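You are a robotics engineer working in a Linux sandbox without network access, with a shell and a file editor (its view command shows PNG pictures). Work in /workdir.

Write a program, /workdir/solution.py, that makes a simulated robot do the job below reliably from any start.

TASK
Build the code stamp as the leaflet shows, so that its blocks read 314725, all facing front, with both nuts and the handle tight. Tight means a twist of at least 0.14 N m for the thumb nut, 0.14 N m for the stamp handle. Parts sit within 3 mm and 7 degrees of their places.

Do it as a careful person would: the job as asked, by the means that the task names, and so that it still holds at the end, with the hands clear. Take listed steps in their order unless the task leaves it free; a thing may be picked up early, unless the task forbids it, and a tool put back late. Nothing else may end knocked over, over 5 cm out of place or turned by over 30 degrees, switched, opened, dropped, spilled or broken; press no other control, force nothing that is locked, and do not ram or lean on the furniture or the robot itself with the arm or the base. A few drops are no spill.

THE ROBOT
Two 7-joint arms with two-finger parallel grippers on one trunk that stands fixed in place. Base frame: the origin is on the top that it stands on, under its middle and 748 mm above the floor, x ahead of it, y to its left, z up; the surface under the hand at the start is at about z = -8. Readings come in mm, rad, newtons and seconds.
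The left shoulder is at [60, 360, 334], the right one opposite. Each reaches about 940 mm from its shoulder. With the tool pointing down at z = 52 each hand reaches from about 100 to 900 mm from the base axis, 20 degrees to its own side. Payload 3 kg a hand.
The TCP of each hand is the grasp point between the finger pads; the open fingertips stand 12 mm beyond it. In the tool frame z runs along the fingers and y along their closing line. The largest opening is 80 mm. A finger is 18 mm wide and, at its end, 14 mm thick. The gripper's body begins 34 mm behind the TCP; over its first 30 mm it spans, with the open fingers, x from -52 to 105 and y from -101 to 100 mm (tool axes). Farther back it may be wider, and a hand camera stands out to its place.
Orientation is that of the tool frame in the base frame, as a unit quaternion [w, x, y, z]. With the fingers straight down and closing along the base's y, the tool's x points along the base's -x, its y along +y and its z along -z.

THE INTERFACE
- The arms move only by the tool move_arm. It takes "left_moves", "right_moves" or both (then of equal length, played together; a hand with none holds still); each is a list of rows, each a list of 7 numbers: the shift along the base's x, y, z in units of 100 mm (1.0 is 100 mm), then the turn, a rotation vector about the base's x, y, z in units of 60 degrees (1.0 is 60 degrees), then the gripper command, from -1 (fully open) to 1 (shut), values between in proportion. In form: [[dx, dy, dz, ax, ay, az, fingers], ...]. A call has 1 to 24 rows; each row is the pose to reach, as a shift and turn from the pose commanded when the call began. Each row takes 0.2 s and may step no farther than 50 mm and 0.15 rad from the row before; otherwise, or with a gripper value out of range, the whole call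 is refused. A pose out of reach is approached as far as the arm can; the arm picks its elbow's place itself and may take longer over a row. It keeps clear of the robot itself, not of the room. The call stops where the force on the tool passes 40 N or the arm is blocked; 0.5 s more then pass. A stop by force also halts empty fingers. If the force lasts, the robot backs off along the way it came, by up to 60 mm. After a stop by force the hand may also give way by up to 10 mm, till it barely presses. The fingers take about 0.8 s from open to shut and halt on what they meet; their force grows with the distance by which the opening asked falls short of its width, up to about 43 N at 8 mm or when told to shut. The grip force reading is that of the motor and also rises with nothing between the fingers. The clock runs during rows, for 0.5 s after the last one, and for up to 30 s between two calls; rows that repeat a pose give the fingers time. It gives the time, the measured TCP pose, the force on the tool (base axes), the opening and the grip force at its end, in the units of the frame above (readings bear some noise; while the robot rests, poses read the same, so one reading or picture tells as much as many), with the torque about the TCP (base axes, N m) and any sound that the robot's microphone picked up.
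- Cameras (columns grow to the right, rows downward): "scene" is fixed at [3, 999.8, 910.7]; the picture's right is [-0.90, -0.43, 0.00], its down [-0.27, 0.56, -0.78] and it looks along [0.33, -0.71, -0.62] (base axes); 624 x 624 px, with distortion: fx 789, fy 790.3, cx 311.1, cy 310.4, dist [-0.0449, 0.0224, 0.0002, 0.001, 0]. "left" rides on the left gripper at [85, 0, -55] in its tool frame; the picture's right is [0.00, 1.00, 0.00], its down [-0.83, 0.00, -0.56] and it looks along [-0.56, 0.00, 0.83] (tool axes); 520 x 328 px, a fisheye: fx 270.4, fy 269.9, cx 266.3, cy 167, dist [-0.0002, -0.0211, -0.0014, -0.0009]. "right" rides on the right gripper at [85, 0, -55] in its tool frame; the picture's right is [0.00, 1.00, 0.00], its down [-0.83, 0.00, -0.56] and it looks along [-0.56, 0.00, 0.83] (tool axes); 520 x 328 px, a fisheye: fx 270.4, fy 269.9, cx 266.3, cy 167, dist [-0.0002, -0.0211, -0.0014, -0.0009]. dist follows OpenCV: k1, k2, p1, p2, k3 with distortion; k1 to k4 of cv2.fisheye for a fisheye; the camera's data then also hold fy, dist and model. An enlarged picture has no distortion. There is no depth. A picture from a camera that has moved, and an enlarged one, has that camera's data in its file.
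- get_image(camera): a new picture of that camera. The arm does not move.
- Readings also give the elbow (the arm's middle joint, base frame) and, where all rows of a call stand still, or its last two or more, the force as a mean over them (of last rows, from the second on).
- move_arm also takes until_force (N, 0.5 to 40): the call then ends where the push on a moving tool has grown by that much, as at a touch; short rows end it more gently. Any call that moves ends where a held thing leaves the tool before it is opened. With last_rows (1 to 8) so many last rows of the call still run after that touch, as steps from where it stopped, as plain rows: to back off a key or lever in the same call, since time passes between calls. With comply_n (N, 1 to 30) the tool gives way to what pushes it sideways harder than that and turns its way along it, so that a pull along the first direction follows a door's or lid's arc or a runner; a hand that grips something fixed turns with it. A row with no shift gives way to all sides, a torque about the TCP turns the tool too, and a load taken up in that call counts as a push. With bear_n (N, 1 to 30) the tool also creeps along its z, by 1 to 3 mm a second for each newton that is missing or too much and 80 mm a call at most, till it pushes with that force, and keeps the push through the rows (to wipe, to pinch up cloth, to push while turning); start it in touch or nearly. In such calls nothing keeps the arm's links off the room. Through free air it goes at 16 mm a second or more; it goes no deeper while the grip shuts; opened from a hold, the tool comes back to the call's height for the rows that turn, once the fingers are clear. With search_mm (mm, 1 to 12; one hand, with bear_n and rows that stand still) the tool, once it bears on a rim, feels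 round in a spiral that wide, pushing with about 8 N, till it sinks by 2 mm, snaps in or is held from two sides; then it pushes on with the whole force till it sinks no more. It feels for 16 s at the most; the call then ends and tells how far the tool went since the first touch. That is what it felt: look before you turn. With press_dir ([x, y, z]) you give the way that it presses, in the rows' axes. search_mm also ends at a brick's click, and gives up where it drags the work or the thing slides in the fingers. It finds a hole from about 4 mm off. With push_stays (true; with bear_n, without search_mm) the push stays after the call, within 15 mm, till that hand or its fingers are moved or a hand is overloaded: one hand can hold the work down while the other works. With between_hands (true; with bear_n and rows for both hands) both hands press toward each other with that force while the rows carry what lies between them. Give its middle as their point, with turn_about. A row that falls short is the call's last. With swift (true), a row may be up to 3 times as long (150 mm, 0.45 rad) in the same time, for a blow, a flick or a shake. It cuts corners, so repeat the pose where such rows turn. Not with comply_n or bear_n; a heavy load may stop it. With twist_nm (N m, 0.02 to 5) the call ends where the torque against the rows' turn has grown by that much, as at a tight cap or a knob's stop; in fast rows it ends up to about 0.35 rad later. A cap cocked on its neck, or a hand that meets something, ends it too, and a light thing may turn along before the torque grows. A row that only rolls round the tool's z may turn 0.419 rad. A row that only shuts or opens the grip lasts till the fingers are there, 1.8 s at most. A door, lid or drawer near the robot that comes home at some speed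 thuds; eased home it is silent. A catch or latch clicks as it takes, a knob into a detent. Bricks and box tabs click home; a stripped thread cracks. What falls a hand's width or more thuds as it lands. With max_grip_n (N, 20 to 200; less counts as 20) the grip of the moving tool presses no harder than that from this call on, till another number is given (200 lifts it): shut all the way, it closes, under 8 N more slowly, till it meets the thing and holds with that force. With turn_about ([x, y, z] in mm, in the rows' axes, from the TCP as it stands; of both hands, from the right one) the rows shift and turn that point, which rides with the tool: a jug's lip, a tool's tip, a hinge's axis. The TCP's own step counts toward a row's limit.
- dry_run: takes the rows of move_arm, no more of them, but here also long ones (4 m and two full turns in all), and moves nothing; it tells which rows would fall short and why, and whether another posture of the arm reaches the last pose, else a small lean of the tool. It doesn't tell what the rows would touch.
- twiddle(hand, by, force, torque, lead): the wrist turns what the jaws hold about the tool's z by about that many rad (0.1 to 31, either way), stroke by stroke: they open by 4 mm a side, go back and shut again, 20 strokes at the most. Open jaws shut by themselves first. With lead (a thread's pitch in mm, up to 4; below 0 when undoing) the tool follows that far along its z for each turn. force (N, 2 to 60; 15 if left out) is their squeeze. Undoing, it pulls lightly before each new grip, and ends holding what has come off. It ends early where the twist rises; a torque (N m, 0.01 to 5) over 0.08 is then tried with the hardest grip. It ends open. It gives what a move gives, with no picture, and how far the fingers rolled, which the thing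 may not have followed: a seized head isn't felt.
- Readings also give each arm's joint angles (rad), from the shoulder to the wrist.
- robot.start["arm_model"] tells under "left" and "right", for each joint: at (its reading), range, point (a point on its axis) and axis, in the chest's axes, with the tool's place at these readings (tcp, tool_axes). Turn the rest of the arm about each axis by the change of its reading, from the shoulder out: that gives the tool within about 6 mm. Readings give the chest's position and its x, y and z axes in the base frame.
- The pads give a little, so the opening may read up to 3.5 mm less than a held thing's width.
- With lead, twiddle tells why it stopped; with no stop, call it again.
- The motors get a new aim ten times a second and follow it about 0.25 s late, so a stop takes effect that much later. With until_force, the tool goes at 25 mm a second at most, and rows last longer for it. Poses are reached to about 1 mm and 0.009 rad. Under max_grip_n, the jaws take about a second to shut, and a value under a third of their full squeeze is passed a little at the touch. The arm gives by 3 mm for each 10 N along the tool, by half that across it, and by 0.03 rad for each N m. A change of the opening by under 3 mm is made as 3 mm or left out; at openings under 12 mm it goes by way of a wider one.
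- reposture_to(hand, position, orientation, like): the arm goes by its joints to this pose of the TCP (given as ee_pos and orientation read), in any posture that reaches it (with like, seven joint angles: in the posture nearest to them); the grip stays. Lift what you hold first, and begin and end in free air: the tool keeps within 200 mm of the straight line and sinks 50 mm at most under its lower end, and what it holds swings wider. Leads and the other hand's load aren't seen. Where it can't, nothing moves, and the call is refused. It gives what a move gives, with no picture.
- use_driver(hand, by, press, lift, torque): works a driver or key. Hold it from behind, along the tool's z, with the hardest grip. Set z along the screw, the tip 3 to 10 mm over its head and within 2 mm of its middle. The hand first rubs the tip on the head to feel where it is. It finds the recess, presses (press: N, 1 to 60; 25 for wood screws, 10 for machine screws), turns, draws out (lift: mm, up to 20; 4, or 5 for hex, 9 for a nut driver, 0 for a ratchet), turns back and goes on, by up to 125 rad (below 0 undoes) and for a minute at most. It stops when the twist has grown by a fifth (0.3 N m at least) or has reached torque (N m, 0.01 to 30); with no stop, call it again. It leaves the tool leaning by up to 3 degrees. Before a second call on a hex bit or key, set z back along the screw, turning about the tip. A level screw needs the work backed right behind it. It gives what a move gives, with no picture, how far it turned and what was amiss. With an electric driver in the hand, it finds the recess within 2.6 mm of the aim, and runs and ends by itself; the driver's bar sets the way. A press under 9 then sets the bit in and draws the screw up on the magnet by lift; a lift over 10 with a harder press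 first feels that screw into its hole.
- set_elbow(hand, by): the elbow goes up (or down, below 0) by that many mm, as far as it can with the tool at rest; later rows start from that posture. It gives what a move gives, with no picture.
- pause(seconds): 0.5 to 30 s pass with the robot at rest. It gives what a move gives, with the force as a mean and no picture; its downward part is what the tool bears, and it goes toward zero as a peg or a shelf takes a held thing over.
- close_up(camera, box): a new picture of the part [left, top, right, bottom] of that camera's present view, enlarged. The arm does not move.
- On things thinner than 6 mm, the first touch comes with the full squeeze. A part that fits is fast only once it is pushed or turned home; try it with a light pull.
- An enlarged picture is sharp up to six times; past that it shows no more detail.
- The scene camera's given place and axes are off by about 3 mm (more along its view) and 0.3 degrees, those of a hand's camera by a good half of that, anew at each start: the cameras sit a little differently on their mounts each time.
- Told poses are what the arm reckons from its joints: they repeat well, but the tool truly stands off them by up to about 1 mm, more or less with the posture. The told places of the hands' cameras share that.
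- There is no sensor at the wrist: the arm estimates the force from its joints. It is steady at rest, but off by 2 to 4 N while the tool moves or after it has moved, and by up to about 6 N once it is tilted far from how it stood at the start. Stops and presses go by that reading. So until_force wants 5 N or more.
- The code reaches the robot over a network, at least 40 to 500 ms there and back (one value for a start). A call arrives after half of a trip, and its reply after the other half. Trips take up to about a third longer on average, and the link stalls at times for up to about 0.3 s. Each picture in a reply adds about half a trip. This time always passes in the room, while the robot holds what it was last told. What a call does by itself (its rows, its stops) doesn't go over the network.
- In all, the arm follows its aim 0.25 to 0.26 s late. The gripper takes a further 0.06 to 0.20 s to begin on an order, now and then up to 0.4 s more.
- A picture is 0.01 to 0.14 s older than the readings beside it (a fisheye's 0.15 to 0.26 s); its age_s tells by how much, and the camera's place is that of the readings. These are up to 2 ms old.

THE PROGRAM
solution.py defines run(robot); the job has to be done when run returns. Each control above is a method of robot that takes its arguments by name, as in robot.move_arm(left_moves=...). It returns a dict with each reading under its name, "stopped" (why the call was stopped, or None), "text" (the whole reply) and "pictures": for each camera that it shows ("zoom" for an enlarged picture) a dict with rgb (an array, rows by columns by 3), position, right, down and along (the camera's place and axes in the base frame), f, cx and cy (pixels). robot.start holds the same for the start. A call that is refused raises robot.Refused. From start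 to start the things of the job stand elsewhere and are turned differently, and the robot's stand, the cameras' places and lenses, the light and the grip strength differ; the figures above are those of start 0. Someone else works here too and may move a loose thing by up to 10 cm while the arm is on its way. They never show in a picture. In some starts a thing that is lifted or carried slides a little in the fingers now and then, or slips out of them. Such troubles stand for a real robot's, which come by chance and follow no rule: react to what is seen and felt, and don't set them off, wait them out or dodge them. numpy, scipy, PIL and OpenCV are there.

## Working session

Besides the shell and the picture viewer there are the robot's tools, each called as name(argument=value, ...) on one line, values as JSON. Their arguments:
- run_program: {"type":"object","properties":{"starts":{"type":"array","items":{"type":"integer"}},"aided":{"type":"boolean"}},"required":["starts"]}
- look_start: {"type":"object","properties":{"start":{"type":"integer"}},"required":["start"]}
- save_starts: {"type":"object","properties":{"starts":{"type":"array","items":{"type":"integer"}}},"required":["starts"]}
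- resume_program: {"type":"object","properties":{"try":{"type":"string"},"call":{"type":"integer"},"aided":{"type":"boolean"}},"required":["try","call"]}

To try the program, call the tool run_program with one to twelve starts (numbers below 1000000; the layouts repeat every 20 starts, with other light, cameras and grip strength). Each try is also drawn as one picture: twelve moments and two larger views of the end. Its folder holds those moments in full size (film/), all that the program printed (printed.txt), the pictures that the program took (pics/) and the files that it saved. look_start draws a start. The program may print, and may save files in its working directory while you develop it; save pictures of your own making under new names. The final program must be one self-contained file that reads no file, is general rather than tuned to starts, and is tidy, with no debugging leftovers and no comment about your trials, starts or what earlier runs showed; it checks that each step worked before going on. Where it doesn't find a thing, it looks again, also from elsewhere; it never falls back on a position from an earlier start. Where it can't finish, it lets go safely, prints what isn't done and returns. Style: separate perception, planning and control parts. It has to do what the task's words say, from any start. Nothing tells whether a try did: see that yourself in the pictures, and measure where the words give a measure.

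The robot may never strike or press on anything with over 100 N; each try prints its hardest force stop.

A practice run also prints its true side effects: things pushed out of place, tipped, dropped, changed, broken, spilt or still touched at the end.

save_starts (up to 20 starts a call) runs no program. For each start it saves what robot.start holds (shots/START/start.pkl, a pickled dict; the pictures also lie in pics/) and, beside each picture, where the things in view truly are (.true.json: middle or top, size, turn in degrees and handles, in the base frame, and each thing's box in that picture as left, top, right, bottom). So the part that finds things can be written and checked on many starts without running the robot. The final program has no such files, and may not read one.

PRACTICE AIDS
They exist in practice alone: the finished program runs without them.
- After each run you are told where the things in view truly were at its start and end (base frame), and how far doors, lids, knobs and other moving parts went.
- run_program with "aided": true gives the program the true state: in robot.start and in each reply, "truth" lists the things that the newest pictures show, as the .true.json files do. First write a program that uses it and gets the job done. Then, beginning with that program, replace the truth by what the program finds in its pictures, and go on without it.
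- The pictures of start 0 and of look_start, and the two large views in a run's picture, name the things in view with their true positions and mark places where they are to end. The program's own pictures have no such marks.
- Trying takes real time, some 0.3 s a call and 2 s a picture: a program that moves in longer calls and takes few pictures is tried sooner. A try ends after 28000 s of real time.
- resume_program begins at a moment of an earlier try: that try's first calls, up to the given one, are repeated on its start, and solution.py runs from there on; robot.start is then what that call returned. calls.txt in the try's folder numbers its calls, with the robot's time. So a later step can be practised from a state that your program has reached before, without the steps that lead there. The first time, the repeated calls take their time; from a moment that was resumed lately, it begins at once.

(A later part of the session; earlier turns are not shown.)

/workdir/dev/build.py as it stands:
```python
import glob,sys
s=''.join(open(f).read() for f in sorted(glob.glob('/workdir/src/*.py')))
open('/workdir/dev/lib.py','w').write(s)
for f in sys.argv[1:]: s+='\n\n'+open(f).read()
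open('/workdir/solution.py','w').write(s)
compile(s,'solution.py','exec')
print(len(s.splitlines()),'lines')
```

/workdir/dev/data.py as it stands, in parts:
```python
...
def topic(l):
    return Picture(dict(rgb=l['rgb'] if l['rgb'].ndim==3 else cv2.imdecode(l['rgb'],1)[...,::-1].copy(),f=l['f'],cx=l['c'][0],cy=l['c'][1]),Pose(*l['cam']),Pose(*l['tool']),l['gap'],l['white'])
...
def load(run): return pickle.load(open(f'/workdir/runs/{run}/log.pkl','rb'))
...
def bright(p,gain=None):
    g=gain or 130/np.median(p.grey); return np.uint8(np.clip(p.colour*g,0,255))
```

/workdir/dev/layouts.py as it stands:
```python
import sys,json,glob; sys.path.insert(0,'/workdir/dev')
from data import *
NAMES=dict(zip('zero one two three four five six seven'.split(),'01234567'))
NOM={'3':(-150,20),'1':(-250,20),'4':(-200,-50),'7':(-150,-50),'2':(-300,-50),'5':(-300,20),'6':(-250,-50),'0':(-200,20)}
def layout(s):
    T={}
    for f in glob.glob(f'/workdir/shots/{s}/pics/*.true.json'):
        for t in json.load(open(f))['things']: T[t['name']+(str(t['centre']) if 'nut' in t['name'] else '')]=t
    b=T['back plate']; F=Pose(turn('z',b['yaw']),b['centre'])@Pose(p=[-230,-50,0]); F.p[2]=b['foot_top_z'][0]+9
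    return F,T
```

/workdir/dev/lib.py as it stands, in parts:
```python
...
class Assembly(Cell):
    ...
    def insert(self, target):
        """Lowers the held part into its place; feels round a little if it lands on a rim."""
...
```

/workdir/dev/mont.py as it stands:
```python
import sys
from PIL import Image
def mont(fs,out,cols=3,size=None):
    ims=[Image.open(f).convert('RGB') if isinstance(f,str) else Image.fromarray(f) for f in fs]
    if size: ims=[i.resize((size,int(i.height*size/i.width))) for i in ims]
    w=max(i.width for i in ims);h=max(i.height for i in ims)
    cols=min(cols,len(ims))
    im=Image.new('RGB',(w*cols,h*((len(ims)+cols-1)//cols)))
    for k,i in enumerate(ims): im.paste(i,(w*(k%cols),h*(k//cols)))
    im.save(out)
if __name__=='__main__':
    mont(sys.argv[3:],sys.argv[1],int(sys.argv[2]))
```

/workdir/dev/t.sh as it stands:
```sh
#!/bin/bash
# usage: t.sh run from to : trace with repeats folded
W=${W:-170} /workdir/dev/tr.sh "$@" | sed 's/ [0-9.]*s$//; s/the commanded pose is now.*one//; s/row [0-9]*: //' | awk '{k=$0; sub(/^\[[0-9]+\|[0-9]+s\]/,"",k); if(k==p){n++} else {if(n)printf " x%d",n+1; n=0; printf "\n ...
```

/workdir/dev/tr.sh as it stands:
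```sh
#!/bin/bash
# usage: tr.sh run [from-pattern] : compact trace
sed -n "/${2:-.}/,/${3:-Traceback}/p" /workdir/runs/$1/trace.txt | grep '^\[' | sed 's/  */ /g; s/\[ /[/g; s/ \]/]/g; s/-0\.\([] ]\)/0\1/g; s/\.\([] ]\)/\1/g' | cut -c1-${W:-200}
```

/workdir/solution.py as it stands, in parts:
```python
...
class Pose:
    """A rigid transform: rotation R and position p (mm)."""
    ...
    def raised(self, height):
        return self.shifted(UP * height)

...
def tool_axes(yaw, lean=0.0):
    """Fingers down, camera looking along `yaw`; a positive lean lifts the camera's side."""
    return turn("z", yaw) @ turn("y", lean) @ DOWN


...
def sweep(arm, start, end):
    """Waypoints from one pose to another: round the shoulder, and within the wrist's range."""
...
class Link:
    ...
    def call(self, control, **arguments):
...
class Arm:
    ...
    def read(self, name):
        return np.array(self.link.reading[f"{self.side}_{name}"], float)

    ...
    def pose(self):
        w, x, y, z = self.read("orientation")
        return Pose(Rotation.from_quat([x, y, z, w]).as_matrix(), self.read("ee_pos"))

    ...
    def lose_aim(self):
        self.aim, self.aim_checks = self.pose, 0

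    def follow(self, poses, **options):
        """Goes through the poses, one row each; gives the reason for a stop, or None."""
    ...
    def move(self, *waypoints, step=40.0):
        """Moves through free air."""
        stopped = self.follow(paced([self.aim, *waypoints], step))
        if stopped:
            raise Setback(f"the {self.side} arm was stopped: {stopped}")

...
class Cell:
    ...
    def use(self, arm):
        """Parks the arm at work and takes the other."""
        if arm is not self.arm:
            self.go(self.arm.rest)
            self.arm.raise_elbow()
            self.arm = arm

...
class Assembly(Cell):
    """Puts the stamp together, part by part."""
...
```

```bash
cd /workdir && ls runs/035_start67 && head -20 runs/035_start67/calls.txt | cut -c1-250 && python3 -c "
import pickle,numpy as np
m=pickle.load(open('shots/0/start.pkl','rb'))['arm_model']
for s in m:
    print(s)
    if isinstance(m[s],dict):
        for k,v in m[s].items(): print(' ',k,np.round(v,3).tolist())
    else: print(m[s])
" && cat dev/layouts.py dev/data.py dev/tr.sh; df -h . | tail -1; nproc
```

```text
calls.txt
film
film.png
lens.pkl
log.pkl
pics
printed.txt
solution.py
states.pkl
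trace.txt
1 4.2 s move_arm
2 5.4 s set_elbow
3 6.2 s move_arm
4 9.9 s move_arm
5 11.0 s pause
6 11.1 s close_up
7 12.9 s move_arm
8 13.1 s dry_run
9 15.3 s move_arm
10 16.4 s pause
11 16.4 s close_up
12 16.6 s dry_run
13 19.2 s move_arm
14 20.2 s pause
15 20.3 s close_up
16 20.5 s dry_run
17 23.1 s move_arm
18 24.1 s pause
19 24.2 s close_up
20 24.4 s dry_run
left
  at [-0.26, -0.252, 0.015, 2.513, 0.008, 0.88, -0.249]
  range [[-2.862, 2.862], [-1.728, 1.728], [-2.862, 2.862], [0.105, 3.037], [-2.862, 2.862], [-0.576, 3.124], [-3.648, 2.077]]
  point [[60.0, 360.0, 0.0], [60.0, 360.0, 0.0], [-16.2, 339.7, 306.0], [61.3, 359.1, 326.6], [399.4, 444.5, 145.8], [399.4, 444.5, 145.8], [484.7, 466.1, 38.9]]
  axis [[0.0, 0.0, -1.0], [-0.257, 0.966, 0.0], [0.241, 0.064, -0.968], [-0.243, 0.97, 0.004], [-0.748, -0.19, 0.637], [-0.248, 0.969, -0.002], [-0.001, 0.002, 1.0]]
/dev/vda        252G  2.3G   79G   3% /
2Traceback (most recent call last):
  File "<string>", line 7, in <module>
    for k,v in m[s].items(): print(' ',k,np.round(v,3).tolist())
                                         ~~~~~~~~^^^^^
    return _wrapfunc(a, 'round', decimals=decimals, out=out)
    return _wrapit(obj, method, *args, **kwds)
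    result = getattr(arr, method)(*args, **kwds)
numpy._core._exceptions._UFuncOutputCastingError: Cannot cast ufunc 'multiply' output from dtype('float64') to dtype('bool') with casting rule 'same_kind'
```

```bash
cd /workdir && python3 - <<'E'
import sys; sys.path.insert(0,'dev')
from layouts import *
for s in range(20):
    F,T=layout(s)
    c=F([0,0,0]); 
    dl=np.linalg.norm((c-[60,360,0])[:2]); dr=np.linalg.norm((c-[60,-360,0])[:2])
    print(s,F.p.round(),round(F.yaw),'dL',round(dl),'dR',round(dr),'posts L',[round(np.linalg.norm((F([x,0,0])-[60,360,0])[:2])) for x in (-74,74)],'R',[round(np.linalg.norm((F([x,0,0])-[60,-360,0])[:2])) for x in (-74,50,74)])
E
dev/t.sh 035_start68 | head -120
```

```text
0 [323.  71.  23.] -101 dL 390 dR 505 posts L [351, 439] R [575, 459, 436]
1 [339.  -7.  31.] -99 dL 461 dR 450 posts L [413, 515] R [516, 407, 387]
2 [303. -70.  21.] -92 dL 494 dR 378 posts L [433, 559] R [439, 340, 323]
3 [324.  68.  22.] -101 dL 393 dR 503 posts L [354, 442] R [573, 457, 435]
4 [273. -69.  28.] -85 dL 479 dR 361 posts L [411, 549] R [419, 325, 309]
5 [330.   9.  30.] -79 dL 443 dR 457 posts L [378, 510] R [511, 425, 411]
6 [295. -18.  27.] -90 dL 445 dR 415 posts L [384, 509] R [478, 375, 356]
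7 [259.  93.  27.] -98 dL 334 dR 495 posts L [286, 390] R [566, 447, 424]
8 [256. -20.  23.] -90 dL 428 dR 392 posts L [363, 495] R [458, 350, 330]
9 [262.  97.  23.] -103 dL 331 dR 500 posts L [290, 383] R [573, 451, 428]
10 [314.  62.  23.] -87 dL 392 dR 493 posts L [336, 453] R [555, 452, 433]
11 [325. -67.  30.] -93 dL 502 dR 395 posts L [444, 565] R [455, 358, 341]
12 [283. -89.  29.] -85 dL 502 dR 351 posts L [434, 571] R [407, 317, 303]
13 [307.  63.  21.] -98 dL 387 dR 490 posts L [342, 440] R [559, 444, 422]
14 [314. -38.  27.] -84 dL 473 dR 410 posts L [408, 540] R [466, 376, 361]
15 [320.  79.  26.] -101 dL 382 dR 510 posts L [344, 430] R [581, 464, 441]
16 [323. -15.  24.] -101 dL 458 dR 434 posts L [410, 512] R [501, 390, 369]
17 [313.   5.  30.] -83 dL 436 dR 444 posts L [373, 502] R [502, 409, 392]
18 [267.  96.  22.] -104 dL 335 dR 501 posts L [296, 385] R [574, 452, 429]
19 [322. -77.  26.] -98 dL 510 dR 386 posts L [455, 569] R [449, 346, 328]

[2|4s] ODD set_elbow {'right hand out of reach, approached as far as the arm can': 'row 1'}
[2|4s] raise_elbow right [-0.211 -0.555 0.075 1.857 0.04 1.838 -0.136]
[27|40s] feel short 8.4 [0.1 -0.1 8.4] F[-1.1 1.3 -0.7] gap0.0 gf21.2
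[29|43s] calibrate left [257.1 -18.7 22.7][-0.2 0.1 -90.2] mount[3.01 1.06 -3.1]
[34|48s] survey #5 [240 0] ock 2[317 -39 -3]t3 plate[230 49 0]t1 b nut[220 -41 -12]t1 b nut[160 -41 -13]t0 andle[297 -41 15]t2
[38|63s] ODD set_elbow {'left hand out of reach, approached as far as the arm can': 'row 1'}
[38|63s] raise_elbow left [-0.34 -0.564 0.15 1.857 0.087 1.84 -0.192]
[59|96s] feel short 5.4 [0.3 -0.3 5.4] F[1.5 -2.2 1.7] gap0.0 gf21.0
[61|99s] calibrate right [257.5 -19 23.2][-0.1 -0.1 -90.3] mount[-1.43 0.77 1.44]
[66|104s] survey #10 [0 0] ock 3[-151 20 -3]t3 ock 1[-251 21 -3]t4 ock 4[-202 -50 -3]t5 ock 7[-151 -48 -3]t4 ock 2[317 -39 -4]t3 ock 5[-317 25 -10]t91 plate[230 49 -1]t1 
[71|116s] survey #11 [-240 0] ock 3[-150 20 -2]t1 ock 1[-250 20 -3]t2 ock 4[-200 -49 -3]t3 ock 7[-150 -50 -3]t2 ock 2[-301 -49 -4]t3 ock 5[-301 20 -3]t2 plate[230 49 -1]t
[71|116s] ===== 1 install block 3
[79|133s] measure#13 block 3 [-150.4 19.9 -1.8][0.1 0.1 0.1] q0.82
[81|133s] plan right j[-1.3 2.5] final=True cost0.1 w24 pick90.0,[0 0 0] place90.0,[0 0 0] target[-50 0 -0.9][0 0 0]
[86|142s] remeasure#14 [-150.5 19.9 -1.9][0.1 0.5 0] d[-0.1 0.1 -0.1] q0.96
[93|153s] measure_seat #15 [-0.5 -0.2 0.3][0 0 0]
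[97|157s] measure_held#16 d[-0.3 0.3 -0.2][0 -0.8 0.2] q0.90 gap23.6
[99|165s] feel short 2.4 [-0.1 0.1 2.4] F[2.3 -1.2 2.5] gap23.6 gf27.0
[103|170s] remeasure#17 [-49.6 -0.5 -0.7][0 0.8 -0.6] d[-0.4 -0.4 -0.3] q0.99
[103|170s] ===== 2 install block 1
[108|175s] dry would meet the other arm x6
[117|183s] measure#19 block 1 [-249.7 20.8 -1.5][0.1 0.1 -0.2] q0.87
[119|183s] plan right j[-1.6 2.9] final=True cost0.1 w24 pick90.0,[0 0 0] place90.0,[0 0 0] target[-30 0 -0.9][0 0 0]
[124|192s] remeasure#20 [-250.1 20.4 -1.8][0.1 0.3 0.1] d[-0.3 0.4 -0.3] q0.88
[131|204s] measure_seat #21 [0.7 0.1 0.2][0 0 0.1]
[135|209s] measure_held#22 d[-0.7 0.2 -0.5][-0.2 -0.3 -0.1] q0.95 gap23.6
[137|216s] feel short 1.9 [-0.1 0.4 1.8] F[0.8 0.1 1.5] gap23.6 gf27.0
[141|221s] remeasure#23 [-30 0.2 -1.2][0.1 1.2 -0.1] d[0.3 -0.4 -0.1] q0.99
[141|221s] ===== 3 install block 4
[149|230s] measure#25 block 4 [-200.7 -49.5 -2.5][0.1 0.1 0.1] q0.82
[151|230s] plan right j[-1.2 2.5] final=True cost0.4 w24 pick90.0,[0 0 0] place90.0,[0 0 0] target[-10 0 -0.9][0 0 0]
[156|238s] remeasure#26 [-201.2 -49.6 -2.5][0 0.5 0] d[-0.1 0.5 -0.1] q0.92
[163|250s] measure_seat #27 [0 0.2 0][0 0 -0.1]
[167|255s] measure_held#28 d[-0.2 0.6 -0.2][-0.1 -0.6 0] q0.90 gap23.6
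[169|262s] feel short 1.9 [0.5 0.8 1.7] F[0.6 -0.5 3] gap23.6 gf26.5
[173|267s] remeasure#29 [-10.4 -0.3 -1.2][0.1 1.2 -0.1] d[-0.7 -0.3 0] q0.99
[173|267s] ===== 4 install block 7
[181|276s] measure#31 block 7 [-150.8 -50.1 -2.9][0.1 0.1 -0.3] q0.78
[183|276s] plan right j[-1.1 2.4] final=True cost0.1 w24 pick89.0,[0 0 0] place90.0,[0 0 0] target[10 0 -0.9][0 0 0]
[188|283s] remeasure#32 [-151.1 -50.2 -3][-0.1 0.6 0.1] d[0 0.3 -0.1] q0.91
[195|295s] measure_seat #33 [0.1 -0.1 0][0 0 0]
[199|299s] measure_held#34 d[-0.6 0.3 0.2][0.1 -0.3 0.1] q0.87 gap23.6
[201|307s] feel short 2.0 [0.3 0.5 1.9] F[0.4 0 3.1] gap23.6 gf27.3
[205|312s] remeasure#35 [10.2 0 -0.7][0.1 1.2 0.1] d[-0.3 -0.8 0.3] q0.98
[205|312s] ===== 5 install block 2
[210|317s] dry would meet the other arm
[215|326s] measure#37 block 2 [-300.8 -50.1 -2.1][-0.2 -0.1 179.8] q0.60
[217|326s] plan right j[0.4 0.8] final=False cost2.9 w17 pick180.0,[0 -15 0] place160.0,[0 -15 0] target[-60 75 -2.7][0.1 0.2 -19.7]
[222|337s] remeasure#38 [-299.9 -49.8 -3][-0.2 0.1 -0.1] d[0.3 -0.9 -1] q0.85
[229|350s] measure_held#39 d[0.6 0.6 -1.2][0.1 -0.4 -0.2] q0.79 gap16.3
[231|355s] feel short 0.7 [0 -0.2 0.7] F[0.4 -2.2 2.7] gap16.3 gf26.9
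[241|369s] measure#41 block 2 [-59.8 75 -2.5][0.1 0.2 -19.6] q0.76
[243|369s] plan right j[0.2 0.7] final=True cost0.1 w24 pick70.0,[0 0 0] place90.0,[0 0 0] target[30 0 -0.9][0 0 0]
[248|377s] remeasure#42 [-60 75.1 -3.4][0.1 -0.4 -19.3] d[0.1 0.2 -0.9] q0.88
[255|389s] measure_seat #43 [0.3 -0.1 -0.1][0 0 0.1]
[259|393s] measure_held#44 d[-0.8 -0.5 -1.1][0.1 -0.8 -0.1] q0.86 gap23.6
[261|401s] feel short 1.4 [0.2 0.6 1.3] F[-0.2 0.3 2.4] gap23.6 gf26.7
[265|405s] remeasure#45 [29.6 0.4 -1.3][0 1.3 0.1] d[0.3 -0.2 0.3] q0.99
[265|405s] ===== 6 install block 5
[273|414s] measure#47 block 5 [-300.2 21 -2.7][-0.2 -0.1 179.9] q0.80
[275|414s] plan right j[0.9 0.4] final=True cost0.3 w24 pick90.0,[0 0 0] place90.0,[0 0 0] target[50 0 -0.9][0 0 0]
[280|423s] remeasure#48 [-300.1 21 -2.7][0.1 0.4 -0.1] d[0 -0.1 0] q0.94
[287|436s] measure_seat #49 [-0.1 0 -0.2][0 0 0]
[291|440s] measure_held#50 d[-0.8 -0.3 -1][-0.1 -0.6 0] q0.84 gap23.6
[293|448s] feel short 1.3 [0.3 0.6 1.2] F[1.4 0.7 2.5] gap23.6 gf26.7
[297|453s] remeasure#51 [49.7 -0.5 -1.3][0.1 1.4 0] d[-0.8 -0.3 0.4] q0.97
[297|453s] ===== 7 install back plate
[300|459s] raise_elbow right [-0.239 -0.553 0.094 1.852 0.045 1.841 -0.145]
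[309|473s] measure#53 back plate [229.1 48.8 -2.3][-0.2 -0.1 179.9] q0.69
[311|473s] plan left j[0.5 0.8] final=True cost0.1 w28 pick-90.0,[0 0 0] place-90.0,[0 0 0] target[0 0 23][0 0 180]
[316|482s] remeasure#54 [229.6 48.9 -2.2][0 -0.3 179.9] d[0.1 -0.4 0.1] q0.90
[323|495s] measure_seat #55 [-0.1 0.6 0][0 0 0.6]
[327|499s] measure_held#56 d[-0.7 0 -0.5][0 0.1 0] q0.74 gap27.4
[330|508s] feel short 1.1 [-0.1 -0.5 0.9] F[-0.4 0.2 2] gap27.4 gf27.4
[334|513s] remeasure#57 [0.3 -0.1 21.9][0.2 -0.1 179.8] d[0 0.2 0] q0.76
[334|513s] ===== 8 install left thumb nut
[342|523s] measure#59 left thumb nut [158.7 -43.1 -12.7][0 -0.2 127.4] q0.95
[344|523s] plan left j[0.4 0.9] final=True cost1.1 w26 pick-127.0,[0 0 0] place-105.0,[0 0 0] target[-74 0 30.5][0 0 150]
[349|530s] remeasure#60 [158.8 -42.9 -12.7][0.2 -0.6 127.4] d[0.3 -0.1 0] q0.94
[356|543s] measure_seat #61 [0.1 -0.6 -0.1][0 0 -0.5]
[360|547s] measure_held#62 d[0.3 -0.5 -0.2][0 -0.1 0] q0.91 gap25.1
[362|552s] feel short 8.1 [0 0 8.1] F[0.2 0.4 -0.3] gap25.1 gf26.8
[365|555s] measure_on_axis#63 [-74.1 -0.1 36.9][-0.1 -0.3 150.2] q0.97
[366|608s] twiddle 15.1 None ['fingers rolled: 15.08', 'strokes: 6'] [-75 -0.4 44.1][179.7 0.3 20.1] 39.9
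[368|609s] measure_on_axis#64 [-74.7 -0.4 34.3][-0.3 0.1 150.2] q0.97
[369|670s] twiddle 15.1 None ['fingers rolled: 15.08', 'strokes: 6'] [-75.2 -0.2 43.9][-179.7 0.9 55.6] 38.8
[371|672s] measure_on_axis#65 [-74.8 -0.2 32.3][-0.6 0.1 150.2] q0.96
[372|700s] twiddle 6.2 None ['fingers rolled: 6.231', 'strokes: 3'] [-75.1 -0.5 42.7][-179.3 0.6 58.2] 38.8
[374|702s] measure_on_axis#66 [-74.9 -0.1 31.2][-0.7 0 150.2] q0.96
[377|705s] remeasure#67 [-74.9 -0.3 30.9][-0.7 -0.4 150.2] d[-0.3 0.1 -0.3] q0.97
[377|705s] ===== 9 install right thumb nut
[385|715s] measure#69 right thumb nut [218.6 -41.1 -12.3][0.1 -0.2 82.9] q0.95
[387|715s] plan left j[0.8 0.4] final=True cost1.8 w26 pick-112.0,[0 -15 0] place-75.0,[0 -15 0] target[74 0 30.5][0 0 120]
[392|722s] remeasure#70 [218.7 -41.1 -12.4][0.6 -0.2 82.8] d[-0.1 -0.1 -0.1] q0.96
[399|734s] measure_seat #71 [-1.9 -0.6 0][0 0 -0.1]
[403|738s] measure_held#72 d[-0.1 -0.9 -0.4][0.1 0 0] q0.90 gap25.1
[405|744s] feel short 7.9 [0.2 -0.7 7.9] F[0.6 1.6 0.6] gap24.7 gf27.1
[413|751s] remeasure#73 [74.7 -0.2 36][0.2 0.8 0] d[-0.3 -0.1 -0.4] q0.97
[416|755s] measure_on_axis#74 [74.4 0 36.6][0.1 0.5 0] q0.95
[417|808s] twiddle 15.1 None ['fingers rolled: 15.08', 'strokes: 6'] [74.4 -0.5 40.4][179.3 0.1 20.5] 38.8
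[419|810s] measure_on_axis#75 [74.5 -0.5 33.8][0.2 0.2 0] q0.96
[420|870s] twiddle 15.1 None ['fingers rolled: 15.08', 'strokes: 6'] [74.5 -0.4 38.2][-180 0.7 56.2] 38.8
[422|872s] measure_on_axis#76 [74.9 -0.3 31.4][0.4 0 0] q0.92
[425|875s] remeasure#77 [74.8 -0.4 31.8][0.6 -0.1 0] d[-0.1 0.1 0.4] q0.96
[425|875s] ===== 10 tighten right thumb nut
[431|883s] remeasure#78 [74.7 -0.3 31.3][0.4 0.5 0.1] d[0.2 0.1 -0.5] q0.95
[433|916s] twiddle 8.8 None ['fingers rolled: 8.796', 'strokes: 4'] [74.3 -0.5 36.6][-179.6 0.1 20.5] 39.5
[437|928s] move_arm 0 None [74.7 -0.5 38.8][179.9 -0.3 110.7] 25.1
[438|933s] move_arm 0 None [74.4 -0.5 38.6][179.9 -0.1 56.8] 25.1
[440|984s] twiddle 8.8 None ['fingers rolled: 8.796', 'strokes: 5'] [74.5 -0.7 40.6][-179.7 -0.6 86.4] 39.9
[443|989s] move_arm 0 stopped in row 2 (left hand): the torque grew by the amount asked; the commanded pose [74.9 -0.3 37.7][179.9 0.1 163.5] 25.1
[444|995s] move_arm 0 None [74.5 -0.3 37.5][-179.9 -0.1 110.2] 24.7
[447|997s] measure_on_axis#79 [74.7 -0.4 29.7][0.3 0.2 0] q0.96
[448|1000s] ===== 11 tighten left thumb nut
[452|1007s] raise_elbow left [-0.471 -0.574 0.23 1.852 0.124 1.85 -0.237]
[459|1016s] remeasure#80 [-73.2 1.2 31.1][0 -0.5 0.1] d[1.6 -1.8 0.1] q0.97
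[461|1049s] twiddle 8.8 the twist at the wrist rose to the torque asked for ['fingers rolled: 3.211', 'strokes: 4'] [-72.1 1.1 36.9][-179.8 -0.1 0.7] 39.9
[464|1055s] move_arm 0 stopped in row 8 (right hand): the torque grew by the amount asked; the commanded pos [-74 0.5 37.6][-180 0.1 -4.5] 24.7
[465|1059s] move_arm 0 stopped in row 9 (right hand): the torque grew by the amount asked; the commanded pos [-74.1 1.1 37.7][-179.7 0.2 -26.8] 24.7
```

```bash
cd /workdir && cp solution.py /tmp/clean_035.py && cat > dev/drift.py <<'E'
def run(robot):
    np.set_printoptions(suppress=True,linewidth=200,precision=2)
    c=Assembly(robot)
    def J(tag): print(tag,c.arm.read('joint angles'),c.arm.pose.p.round(),f"t{c.arm.link.reading['clock']:.0f}")
    c.use(c.arms[0]); a=c.arm
    hub=Pose(tool_axes(-90),[360,0,200])
    def repost(j3):
        q=a.read('joint angles'); like=[q[0]+q[2]-j3,0,j3,q[3],0,q[5],q[6]]
        x,y,z,w=Rotation.from_matrix(hub.R).as_quat()
        try:
            r=a.link.call('reposture_to',hand=a.side,position=list(map(float,hub.p)),orientation=[float(v) for v in (w,x,y,z)],like=[float(v) for v in like]); a.lose_aim(); J(f'repost {r["stopped"]}')
        except Setback as e: print(e)
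    def mv(P,tag):
        try: a.move(*sweep(a,a.aim,P))
        except Setback as e: print(e)
        J(tag)
    mv(hub,'hub'); repost(0)
    a.follow([a.aim]*20); J('still')
    for z in (110,):
      for yaw in (0,-60,-120,-180):
        mv(Pose(tool_axes(yaw),[262,97,z]),f'yaw{yaw}')
        a.follow([a.aim]*20); J('  still')
        a.follow([a.aim.raised(k%2) for k in range(1,21)]); J('  jiggle')
    for k in range(2):
        mv(Pose(tool_axes(-90),[262,97,200]),'up'); mv(Pose(tool_axes(-90),[275,170,110]),'leftpost')
        a.follow([a.aim.raised(k%2) for k in range(1,21)]); J('  jiggle')
        mv(Pose(tool_axes(-90),[230,-100,130]),'nuts')
    mv(hub,'hub'); repost(0)
    a.link.call('set_elbow',hand='left',by=-30.); a.lose_aim(); J('elbow-30')
    for k in range(2):
        mv(Pose(tool_axes(-90),[262,97,200]),'up'); mv(Pose(tool_axes(-90),[275,170,110]),'leftpost')
        a.follow([a.aim.raised(k%2) for k in range(1,21)]); J('  jiggle')
        mv(Pose(tool_axes(-90),[230,-100,130]),'nuts')
    mv(hub,'hub'); repost(0)
E
python3 dev/build.py dev/drift.py
```

```text
1966 lines
```

run_program(starts=[69])

```text
start 69: the program ran to its end; ended at 126 s after 38 calls; force stops 0; side effects: none; picture: runs/036_start69/film.png
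truly, at the start (base frame, mm): number one block middle [341.0, 336.0, 20.0], turned -103.0 degrees; number two block middle [285.0, 401.0, 20.0], turned -103.0 degrees; number three block middle [318.0, 239.0, 20.0], turned -103.0 degrees; number four block middle [262.0, 304.0, 20.0], turned -103.0 degrees; number five block middle [353.0, 385.0, 20.0], turned -103.0 degrees; number seven block middle [250.0, 255.0, 20.0], turned -103.0 degrees; back plate middle [259.0, -138.0, 23.0], turned -103.0 degrees; thumb nut middle [188.0, -49.0, 11.0], turned -103.0 degrees; thumb nut middle [174.0, -107.0, 11.0], turned -103.0 degrees; stamp handle middle [157.0, -180.0, 39.0], turned -103.0 degrees; leaflet middle [555.0, 28.0, 124.0], turned -103.0 degrees; red t-shirt middle [466.0, 572.0, 28.0], its own corners (two of the hem, then the upper outer ends) [[401.0, 594.0, -3.0], [459.0, 574.0, -3.0], [478.0, 476.0, -1.0], [425.0, 646.0, -3.0]], the middle of its top edge [560.0, 525.0, -3.0], 19% lying open; returns basket middle [472.0, 562.0, 24.0], turned -103.0 degrees; number zero block middle [330.0, 287.0, 20.0], turned -103.0 degrees; stamp kit board middle [293.0, 91.0, 6.0], turned -103.0 degrees; number six block middle [273.0, 352.0, 20.0], turned -103.0 degrees
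truly, at the end (base frame, mm): number one block middle [341.0, 336.0, 20.0], turned -103.0 degrees; number two block middle [285.0, 401.0, 20.0], turned -103.0 degrees; number three block middle [318.0, 239.0, 20.0], turned -103.0 degrees; number four block middle [262.0, 304.0, 20.0], turned -103.0 degrees; number five block middle [353.0, 385.0, 20.0], turned -103.0 degrees; number seven block middle [250.0, 255.0, 20.0], turned -103.0 degrees; back plate middle [259.0, -138.0, 23.0], turned -103.0 degrees; thumb nut middle [188.0, -49.0, 11.0], turned -103.0 degrees; thumb nut middle [174.0, -107.0, 11.0], turned -103.0 degrees; stamp handle middle [157.0, -180.0, 39.0], turned -103.0 degrees; leaflet middle [555.0, 28.0, 124.0], turned -103.0 degrees; stamp frame middle [264.0, 97.0, 32.0], turned -103.0 degrees; stamp kit board middle [293.0, 91.0, 6.0], turned -103.0 degrees; number zero block middle [330.0, 287.0, 20.0], turned -103.0 degrees; number six block middle [273.0, 352.0, 20.0], turned -103.0 degrees
[360.  -0. 200.] t11
still [ 0.8  -0.03  0.07  2.48  0.    0.69 -0.69] [360.  -0. 200.] t16
yaw0 [ 0.78 -0.12  0.15  2.94  0.04  0.31  0.89] [262.  98. 110.] t19
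  still [ 0.78 -0.11  0.15  2.94  0.04  0.31  0.89] [262.  97. 110.] t24
  jiggle [ 0.78 -0.12  0.15  2.94  0.04  0.31  0.88] [262.  97. 111.] t29
yaw-60 [ 0.89 -0.11  0.03  2.94  0.01  0.31 -0.13] [262.  97. 110.] t31
  still [ 0.89 -0.11  0.03  2.94  0.01  0.31 -0.13] [262.  97. 110.] t36
  jiggle [ 0.89 -0.11  0.03  2.94  0.01  0.31 -0.13] [262.  97. 110.] t41
yaw-120 [ 0.99 -0.11 -0.08  2.94 -0.03  0.31 -1.16] [262.  97. 110.] t43
  still [ 0.99 -0.11 -0.08  2.94 -0.03  0.31 -1.16] [262.  97. 110.] t48
  jiggle [ 0.99 -0.11 -0.08  2.94 -0.03  0.31 -1.16] [262.  97. 110.] t53
yaw-180 [ 1.09 -0.11 -0.19  2.94 -0.07  0.31 -2.18] [262.  97. 110.] t56
  still [ 1.09 -0.11 -0.19  2.94 -0.07  0.31 -2.18] [262.  97. 110.] t60
  jiggle [ 1.09 -0.11 -0.19  2.94 -0.07  0.31 -2.18] [262.  97. 110.] t65
up [ 0.87 -0.44  0.06  2.91  0.03  0.68 -0.67] [262.  97. 200.] t68
leftpost [ 1.46 -0.33 -0.99  3.03 -0.77  0.39 -0.34] [275. 170. 110.] t71
  jiggle [ 1.46 -0.33 -0.99  3.03 -0.77  0.39 -0.34] [275. 170. 110.] t76
nuts [ 2.06  0.28 -0.81  2.42  0.39  0.56 -0.63] [ 230. -100.  129.] t78
up [ 1.67 -0.62 -0.87  2.88 -0.66  0.81 -0.18] [262.  97. 200.] t80
leftpost [ 1.56 -0.38 -1.12  3.02 -0.88  0.44 -0.27] [275. 170. 110.] t82
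  jiggle [ 1.56 -0.38 -1.12  3.02 -0.88  0.44 -0.27] [275. 170. 110.] t87
nuts [ 2.23  0.34 -0.96  2.41  0.51  0.59 -0.71] [ 230. -100.  130.] t90
hub [ 2.19 -0.11 -1.32  2.48 -0.17  0.69 -0.56] [360.   0. 200.] t92
repost None [ 1.05 -0.03 -0.18  2.48 -0.01  0.68 -0.68] [360.  -0. 200.] t95
elbow-30 [ 2.39 -0.42 -1.52  2.45 -0.61  0.81 -0.25] [360.  -0. 200.] t98
up [ 1.79 -0.73 -1.01  2.85 -0.8   0.9  -0.08] [262.  97. 200.] t100
leftpost [ 1.62 -0.41 -1.2   3.01 -0.94  0.48 -0.23] [275. 171. 110.] t102
  jiggle [ 1.62 -0.41 -1.2   3.01 -0.94  0.48 -0.23] [275. 170. 109.] t106
nuts [ 2.16  0.32 -0.9   2.41  0.46  0.58 -0.69] [ 230. -100.  130.] t109
up [ 1.7  -0.64 -0.91  2.87 -0.69  0.83 -0.16] [262.  97. 200.] t112
leftpost [ 1.61 -0.4  -1.17  3.01 -0.92  0.47 -0.24] [275. 170. 110.] t113
  jiggle [ 1.6  -0.41 -1.17  3.01 -0.92  0.47 -0.24] [275. 170. 111.] t118
nuts [ 2.06  0.28 -0.81  2.42  0.39  0.56 -0.63] [ 230. -100.  130.] t121
hub [ 1.91 -0.05 -1.04  2.48 -0.07  0.69 -0.65] [361.   0. 200.] t123
repost None [ 1.07 -0.03 -0.19  2.48 -0.01  0.69 -0.69] [360.   0. 200.] t126
```

```bash
cd /workdir && cat dev/ptest.py dev/data.py dev/mont.py dev/layouts.py dev/tr.sh; cp /tmp/clean_035.py solution.py
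```

```text
import sys,glob,os; os.environ['OMP_NUM_THREADS']='1'; os.environ['OPENBLAS_NUM_THREADS']='1'; sys.path.insert(0,'dev')
from layouts import *
cv2.setNumThreads(1)
def truths(s):
    F,T=layout(s%20); o={}
    nuts=sorted([t for n,t in T.items() if 'nut' in n],key=lambda t:-t['centre'][1])
    for n,t in T.items():
        if n.startswith('number'): o['block '+NAMES[n.split()[1]]]=[t]
        if 'plate' in n: o['back plate']=[t]
        if 'handle' in n: o['handle']=[t]
    o['left thumb nut']=o['right thumb nut']=nuts
    return {n:[(F.local(t['centre']),wrap(t['yaw']-F.yaw)) for t in ts] for n,ts in o.items()}
def one(run):
    Lg=load(run); s=int(run.split('start')[1]); TR=truths(s); b=None
    for l in Lg[:12]:
        if l['tag']=='survey':
            b=b or Bench(None); b.frame=Pose(*l['frame']); b.survey(topic(l))
    F=b.frame
    def err(p,pose): return min([np.linalg.norm(F.local(pose(p.shape.middle))-c) for c,_ in TR.get(p.name,[])] or [-1])
    nm=lambda p:p.name[-1] if p.kind is BLOCKS else p.name[0].upper()
    o=[f"{nm(p)}:"+("MISS" if p.pose is None else f"{max(q for q,pp,P in b.sightings if P is p.pose)*100:.0f}"+(f"!e{err(p,p.pose):.0f}" if err(p,p.pose)>5 else '')) for p in b.parts]
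    o2=[]; k=12; P={p.name:p for p in b.parts}; done=set()
    while k<len(Lg)-1 and CLOSE_:
        l=Lg[k]
        if l['tag'] in('build','inspect') and Lg[k+1]['tag']==l['tag'] and Lg[k+1]['part']==l['part'] and l['part'] not in done:
            done.add(l['part']); p=P[l['part']]; pics=[topic(l),topic(Lg[k+1])]; F,parts,things=world(l); k+=1
            sight=p.pose if p.pose is not None and np.linalg.norm(p.middle-parts[p.name].middle)<20 else parts[p.name].pose
            pose,q=measure(p,pics,sight,b.level,things(p.name))
            t=f"{nm(p)}:{q*100:.0f}"+(f"!e{err(p,pose):.0f}" if err(p,pose)>3.5 else '')+(f"t{pose.tilt:.0f}" if pose.tilt>1 else '')
            if p.digit:
                d,fw,sc=max((read_block(pc,pose) for pc in pics),key=lambda r:r[2]); t+=f"r{sc*100:.0f}"
                ye=abs(wrap(pose.yaw+180*(not fw)-F.yaw-TR[p.name][0][1])) if p.name in TR else 0
                if d!=p.digit or ye>3: t+=f"!{d}y{ye:.0f}"
            o2.append(t)
        k+=1
    return f"{s} "+' '.join(o)+('\n     '+' '.join(o2) if o2 else '')
CLOSE_=int(sys.argv[1]) if len(sys.argv)>1 else 0
if __name__=='__main__':
    from multiprocessing import Pool
    runs=[r[5:] for g in sys.argv[2:] for r in sorted(glob.glob('runs/'+g))]
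    for l in Pool(2).imap(one,runs): print(l,flush=True)
import pickle,sys,numpy as np
sys.path.insert(0,'/workdir/dev')
from lib import *
from mont import mont
def topic(l):
    return Picture(dict(rgb=l['rgb'] if l['rgb'].ndim==3 else cv2.imdecode(l['rgb'],1)[...,::-1].copy(),f=l['f'],cx=l['c'][0],cy=l['c'][1]),Pose(*l['cam']),Pose(*l['tool']),l['gap'],l['white'])
def loadlog(path):
    log,tr,F=pickle.load(open(path,'rb'))
    return log,tr,Pose(*F)
np.set_printoptions(suppress=True,linewidth=160)
def overlay(p,sh,P,paint,hid=(),gain=2):
    pts,ac,found,clear,_=find_edges(p,sh,P,paint,.5,hid); px=p.project(P(pts)); im=np.uint8(np.clip(p.colour*gain,0,255))
    tol=1.3*max(.25*p.scale_at(P.p),1)
    for a,b,c in zip(px,found,clear):
        cv2.circle(im,tuple(np.int32(a*4)),6,(0,255,0) if c>0 and np.linalg.norm(a-b)<tol else (255,0,255) if c>0 else (255,0,0),-1,cv2.LINE_AA,2)
    return im
def show(P): return f"{P.p.round(2)} {Rotation.from_matrix(P.R).as_euler('xyz',degrees=True).round(2)}"
def fitshape(make,d,groups,spans=(1.5,1,.7,.5,.5,.5),sig=.5):
    "groups: [pose, pictures, paint, prior, hiders]"
    from scipy.spatial import cKDTree
    d=dict(d); keys=list(d)
    for span in spans:
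        sh=make(d); sh2=[make({**d,k:d[k]+.01}) for k in keys]; J=[];r=[];W=[];tol=[]; n=6*len(groups)
        for gi,(P,pics,paint,prior,hid) in enumerate(groups):
            for p in pics:
                X,ac,found,clear,_=find_edges(p,sh,P,paint,span,hid)
                res=lambda P,X:((p.project(P(X))-found)*ac).sum(1)
                r0=res(P,X); j=np.zeros((len(X),n+len(keys)))
                for k in range(6): j[:,6*gi+k]=(res(P.nudged(np.eye(6)[k]*1e-4),X)-r0)/1e-4
                for k,s2 in enumerate(sh2):
                    X2=s2.edges(P.local(p.camera.p))[0]; dist,ix=cKDTree(X2).query(X); j[:,n+k]=np.where(dist<.1,(res(P,X2[ix])-r0)/.01,0)
                J.append(j);r.append(r0);W.append(clear);tol.append(np.full(len(X),max(.5*span*p.scale_at(P.p),1)))
        J=np.vstack(J);r,W,tol=map(np.concatenate,(r,W,tol)); x=np.zeros(J.shape[1]); pr=np.eye(len(x))/sig**2
        for gi,g in enumerate(groups): pr[6*gi:6*gi+6,6*gi:6*gi+6]=g[3]*10
        for _ in range(8):
            w=W/(1+((r+J@x)/tol)**2)**2; x=-np.linalg.solve(J.T@(J*w[:,None])+pr,J.T@(w*r))
        for gi,g in enumerate(groups): g[0]=g[0].nudged(x[6*gi:6*gi+6])
        for k,key in enumerate(keys): d[key]+=x[n+k]
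    print({k:round(float(v),2) for k,v in d.items()},'med',np.median(np.abs(r[W>0])).round(2))
    return d
def load(run): return pickle.load(open(f'/workdir/runs/{run}/log.pkl','rb'))
def world(l):
    "Bench-like view of a log entry: frame, parts by name"
    W,S=kit_parts(); parts={p.name:p for p in W+S}
    for n,P in l['poses'].items(): parts[n].pose=Pose(*P)
    F=Pose(*l['frame'])
    things=lambda *but:[(F,FRAME)]+[(p.pose,p.shape) for p in parts.values() if p.pose is not None and p.name not in but]
    return F,parts,things
def bright(p,gain=None):
    g=gain or 130/np.median(p.grey); return np.uint8(np.clip(p.colour*g,0,255))
import sys
from PIL import Image
def mont(fs,out,cols=3,size=None):
    ims=[Image.open(f).convert('RGB') if isinstance(f,str) else Image.fromarray(f) for f in fs]
    if size: ims=[i.resize((size,int(i.height*size/i.width))) for i in ims]
    w=max(i.width for i in ims);h=max(i.height for i in ims)
    cols=min(cols,len(ims))
    im=Image.new('RGB',(w*cols,h*((len(ims)+cols-1)//cols)))
    for k,i in enumerate(ims): im.paste(i,(w*(k%cols),h*(k//cols)))
    im.save(out)
if __name__=='__main__':
    mont(sys.argv[3:],sys.argv[1],int(sys.argv[2]))
import sys,json,glob; sys.path.insert(0,'/workdir/dev')
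from data import *
NAMES=dict(zip('zero one two three four five six seven'.split(),'01234567'))
NOM={'3':(-150,20),'1':(-250,20),'4':(-200,-50),'7':(-150,-50),'2':(-300,-50),'5':(-300,20),'6':(-250,-50),'0':(-200,20)}
def layout(s):
    T={}
    for f in glob.glob(f'/workdir/shots/{s}/pics/*.true.json'):
        for t in json.load(open(f))['things']: T[t['name']+(str(t['centre']) if 'nut' in t['name'] else '')]=t
    b=T['back plate']; F=Pose(turn('z',b['yaw']),b['centre'])@Pose(p=[-230,-50,0]); F.p[2]=b['foot_top_z'][0]+9
    return F,T
#!/bin/bash
# usage: tr.sh run [from-pattern] : compact trace
sed -n "/${2:-.}/,/${3:-Traceback}/p" /workdir/runs/$1/trace.txt | grep '^\[' | sed 's/  */ /g; s/\[ /[/g; s/ \]/]/g; s/-0\.\([] ]\)/0\1/g; s/\.\([] ]\)/\1/g' | cut -c1-${W:-200}
```

```bash
cd /workdir && python3 - <<'E'
import sys; sys.path.insert(0,'dev')
from data import *
ims=[]
for r in ('035_start68','035_start65','035_start76'):
    Lg=load(r)
    for k,l in enumerate(Lg):
        if l['tag'] in('measure_seat',) and l['part'] and ('nut' in l['part'] or 'handle' in l['part']):
            ims.append(bright(topic(l))); print(r,k,l['part'])
mont(ims[:9],'/tmp/m.png',3,420)
E
grep -h "measure_seat" runs/035_start{68,65,76,79,69,70}/trace.txt | sed 's/  */ /g' | awk '{print}' | cut -c1-80 | paste - - | head -40
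```

```text
035_start68 61 left thumb nut
035_start68 71 right thumb nut
035_start68 87 handle
035_start65 66 left thumb nut
035_start65 76 right thumb nut
035_start65 92 handle
035_start76 70 left thumb nut
035_start76 80 right thumb nut
035_start76 85 right thumb nut
035_start76 101 handle
[93|153s] measure_seat #15 [-0.5 -0.2 0.3][-0. 0. 0.] 0.3s	[131|204s] measure_seat #21 [0.7 0.1 0.2][-0. -0. 0.1] 0.3s
[163|250s] measure_seat #27 [-0. 0.2 -0. ][-0. -0. -0.1] 0.4s	[195|295s] measure_seat #33 [ 0.1 -0.1 -0. ][-0. -0. -0.] 0.4s
[255|389s] measure_seat #43 [ 0.3 -0.1 -0.1][-0. 0. 0.1] 0.4s	[287|436s] measure_seat #49 [-0.1 0. -0.2][-0. 0. 0.] 0.4s
[323|495s] measure_seat #55 [-0.1 0.6 0. ][-0. 0. 0.6] 0.4s	[356|543s] measure_seat #61 [ 0.1 -0.6 -0.1][-0. 0. -0.5] 0.4s
[399|734s] measure_seat #71 [-1.9 -0.6 -0. ][-0. 0. -0.1] 0.4s	[510|1123s] measure_seat #87 [0. 0. 0.][0. 0. 0.] 0.2s
[92|144s] measure_seat #15 [-0.2 0.3 0.1][-0. -0. 0.] 0.3s	[124|186s] measure_seat #21 [0.6 0.4 0.1][-0. -0. -0.1] 0.3s
[156|228s] measure_seat #27 [ 0.3 0.1 -0. ][-0. -0. 0.1] 0.4s	[188|270s] measure_seat #33 [ 0.1 -0.2 0. ][-0. -0. 0.] 0.4s
[220|313s] measure_seat #39 [ 0.4 0.2 -0.1][-0. -0. -0.] 0.4s	[279|396s] measure_seat #49 [-0.7 -0.4 0.1][-0. -0. -0.] 0.4s
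[315|450s] measure_seat #55 [ 0.4 0.8 -0. ][-0. 0. 0.6] 0.4s	[374|543s] measure_seat #66 [-0.8 -1.1 -0.2][-0. 0. -0.8] 0.4s
[417|731s] measure_seat #76 [-0.4 -0.9 -0.3][-0. -0. 0.1] 0.4s	[522|1157s] measure_seat #92 [0. 0. 0.][0. 0. 0.] 0.2s
[93|154s] measure_seat #15 [ 0.3 0. -0. ][-0. -0. 0.] 0.3s	[125|200s] measure_seat #21 [ 0.4 -0.2 0. ][-0. -0. 0.1] 0.3s
[157|245s] measure_seat #27 [-0. 0.4 0. ][-0. -0. -0.1] 0.4s	[190|296s] measure_seat #33 [-0. -0. 0.1][-0. -0. 0.1] 0.4s
[253|390s] measure_seat #44 [-0.1 -0.3 0. ][-0. 0. 0.1] 0.4s	[285|436s] measure_seat #50 [ 0.2 -0.1 0. ][ 0. 0. -0.] 0.4s
[321|495s] measure_seat #56 [-0.7 -0.2 -0. ][-0. 0. -0.1] 0.4s	[404|622s] measure_seat #70 [ 0.2 -0. -0. ][-0. -0. -0.1] 0.4s
[481|873s] measure_seat #85 [-1.6 -0.4 -0. ][-0. 0. 0.1] 0.4s	[573|1226s] measure_seat #101 [0. 0. 0.][0. 0. 0.] 0.2s
[93|145s] measure_seat #15 [ 0.2 0.2 -0. ][ 0. -0. 0.] 0.3s	[125|187s] measure_seat #21 [-0. -0.2 0.1][-0. -0. -0.1] 0.3s
[157|228s] measure_seat #27 [ 0. 0.1 -0.1][-0. -0. -0.] 0.4s	[189|268s] measure_seat #33 [ 0.3 0.1 -0. ][-0. -0. 0.] 0.4s
[221|311s] measure_seat #39 [ 0.1 -0.3 0. ][-0. 0. 0.1] 0.4s	[253|354s] measure_seat #45 [-0. 0.2 -0.1][ 0. 0. -0.1] 0.4s
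[289|410s] measure_seat #51 [ 0. 0.1 -0.1][-0. 0. 0.2] 0.4s	[348|496s] measure_seat #61 [-0. -0.3 -0.1][ 0. 0. -0.2] 0.4s
[619|761s] measure_seat #73 [-0.4 -0.5 -0.1][-0. 0. -0.1] 0.4s	[735|1111s] measure_seat #90 [0. 0. 0.][0. 0. 0.] 0.2s
[93|151s] measure_seat #15 [0.2 0. 0.1][-0. -0. 0.] 0.3s	[125|195s] measure_seat #21 [ 0.6 -0.2 0.1][-0. -0. -0.] 0.3s
[157|240s] measure_seat #27 [-0.1 -0.2 -0.1][-0. 0. 0.2] 0.3s	[189|284s] measure_seat #33 [ 0. -0.2 -0.1][-0. 0. -0.2] 0.4s
[221|330s] measure_seat #39 [ 0.1 -0. -0.2][-0. -0. 0.] 0.4s	[253|376s] measure_seat #45 [-0.2 -0.3 -0.1][ 0. -0. -0.] 0.4s
[289|432s] measure_seat #51 [-0.3 0.2 -0. ][-0. 0. 0.1] 0.4s	[412|589s] measure_seat #69 [0. 0.2 0.1][-0. -0. -0.2] 0.4s
[92|136s] measure_seat #15 [-0. 0. 0.1][-0. -0. 0.] 0.3s	[124|176s] measure_seat #21 [0.3 0.1 0. ][-0. -0. 0.] 0.3s
[156|218s] measure_seat #27 [ 0.1 -0.1 0. ][-0. -0. -0.] 0.4s	[188|257s] measure_seat #33 [-0.2 -0.1 0.1][-0. -0. -0.] 0.3s
[246|332s] measure_seat #43 [ 0.2 -0.3 -0. ][-0. 0. 0.1] 0.4s	[279|379s] measure_seat #49 [-0. 0.1 0. ][-0. 0. -0.1] 0.4s
[445|653s] measure_seat #78 [ 0.1 0.1 -0.1][ 0. 0. -0.1] 0.4s	
```

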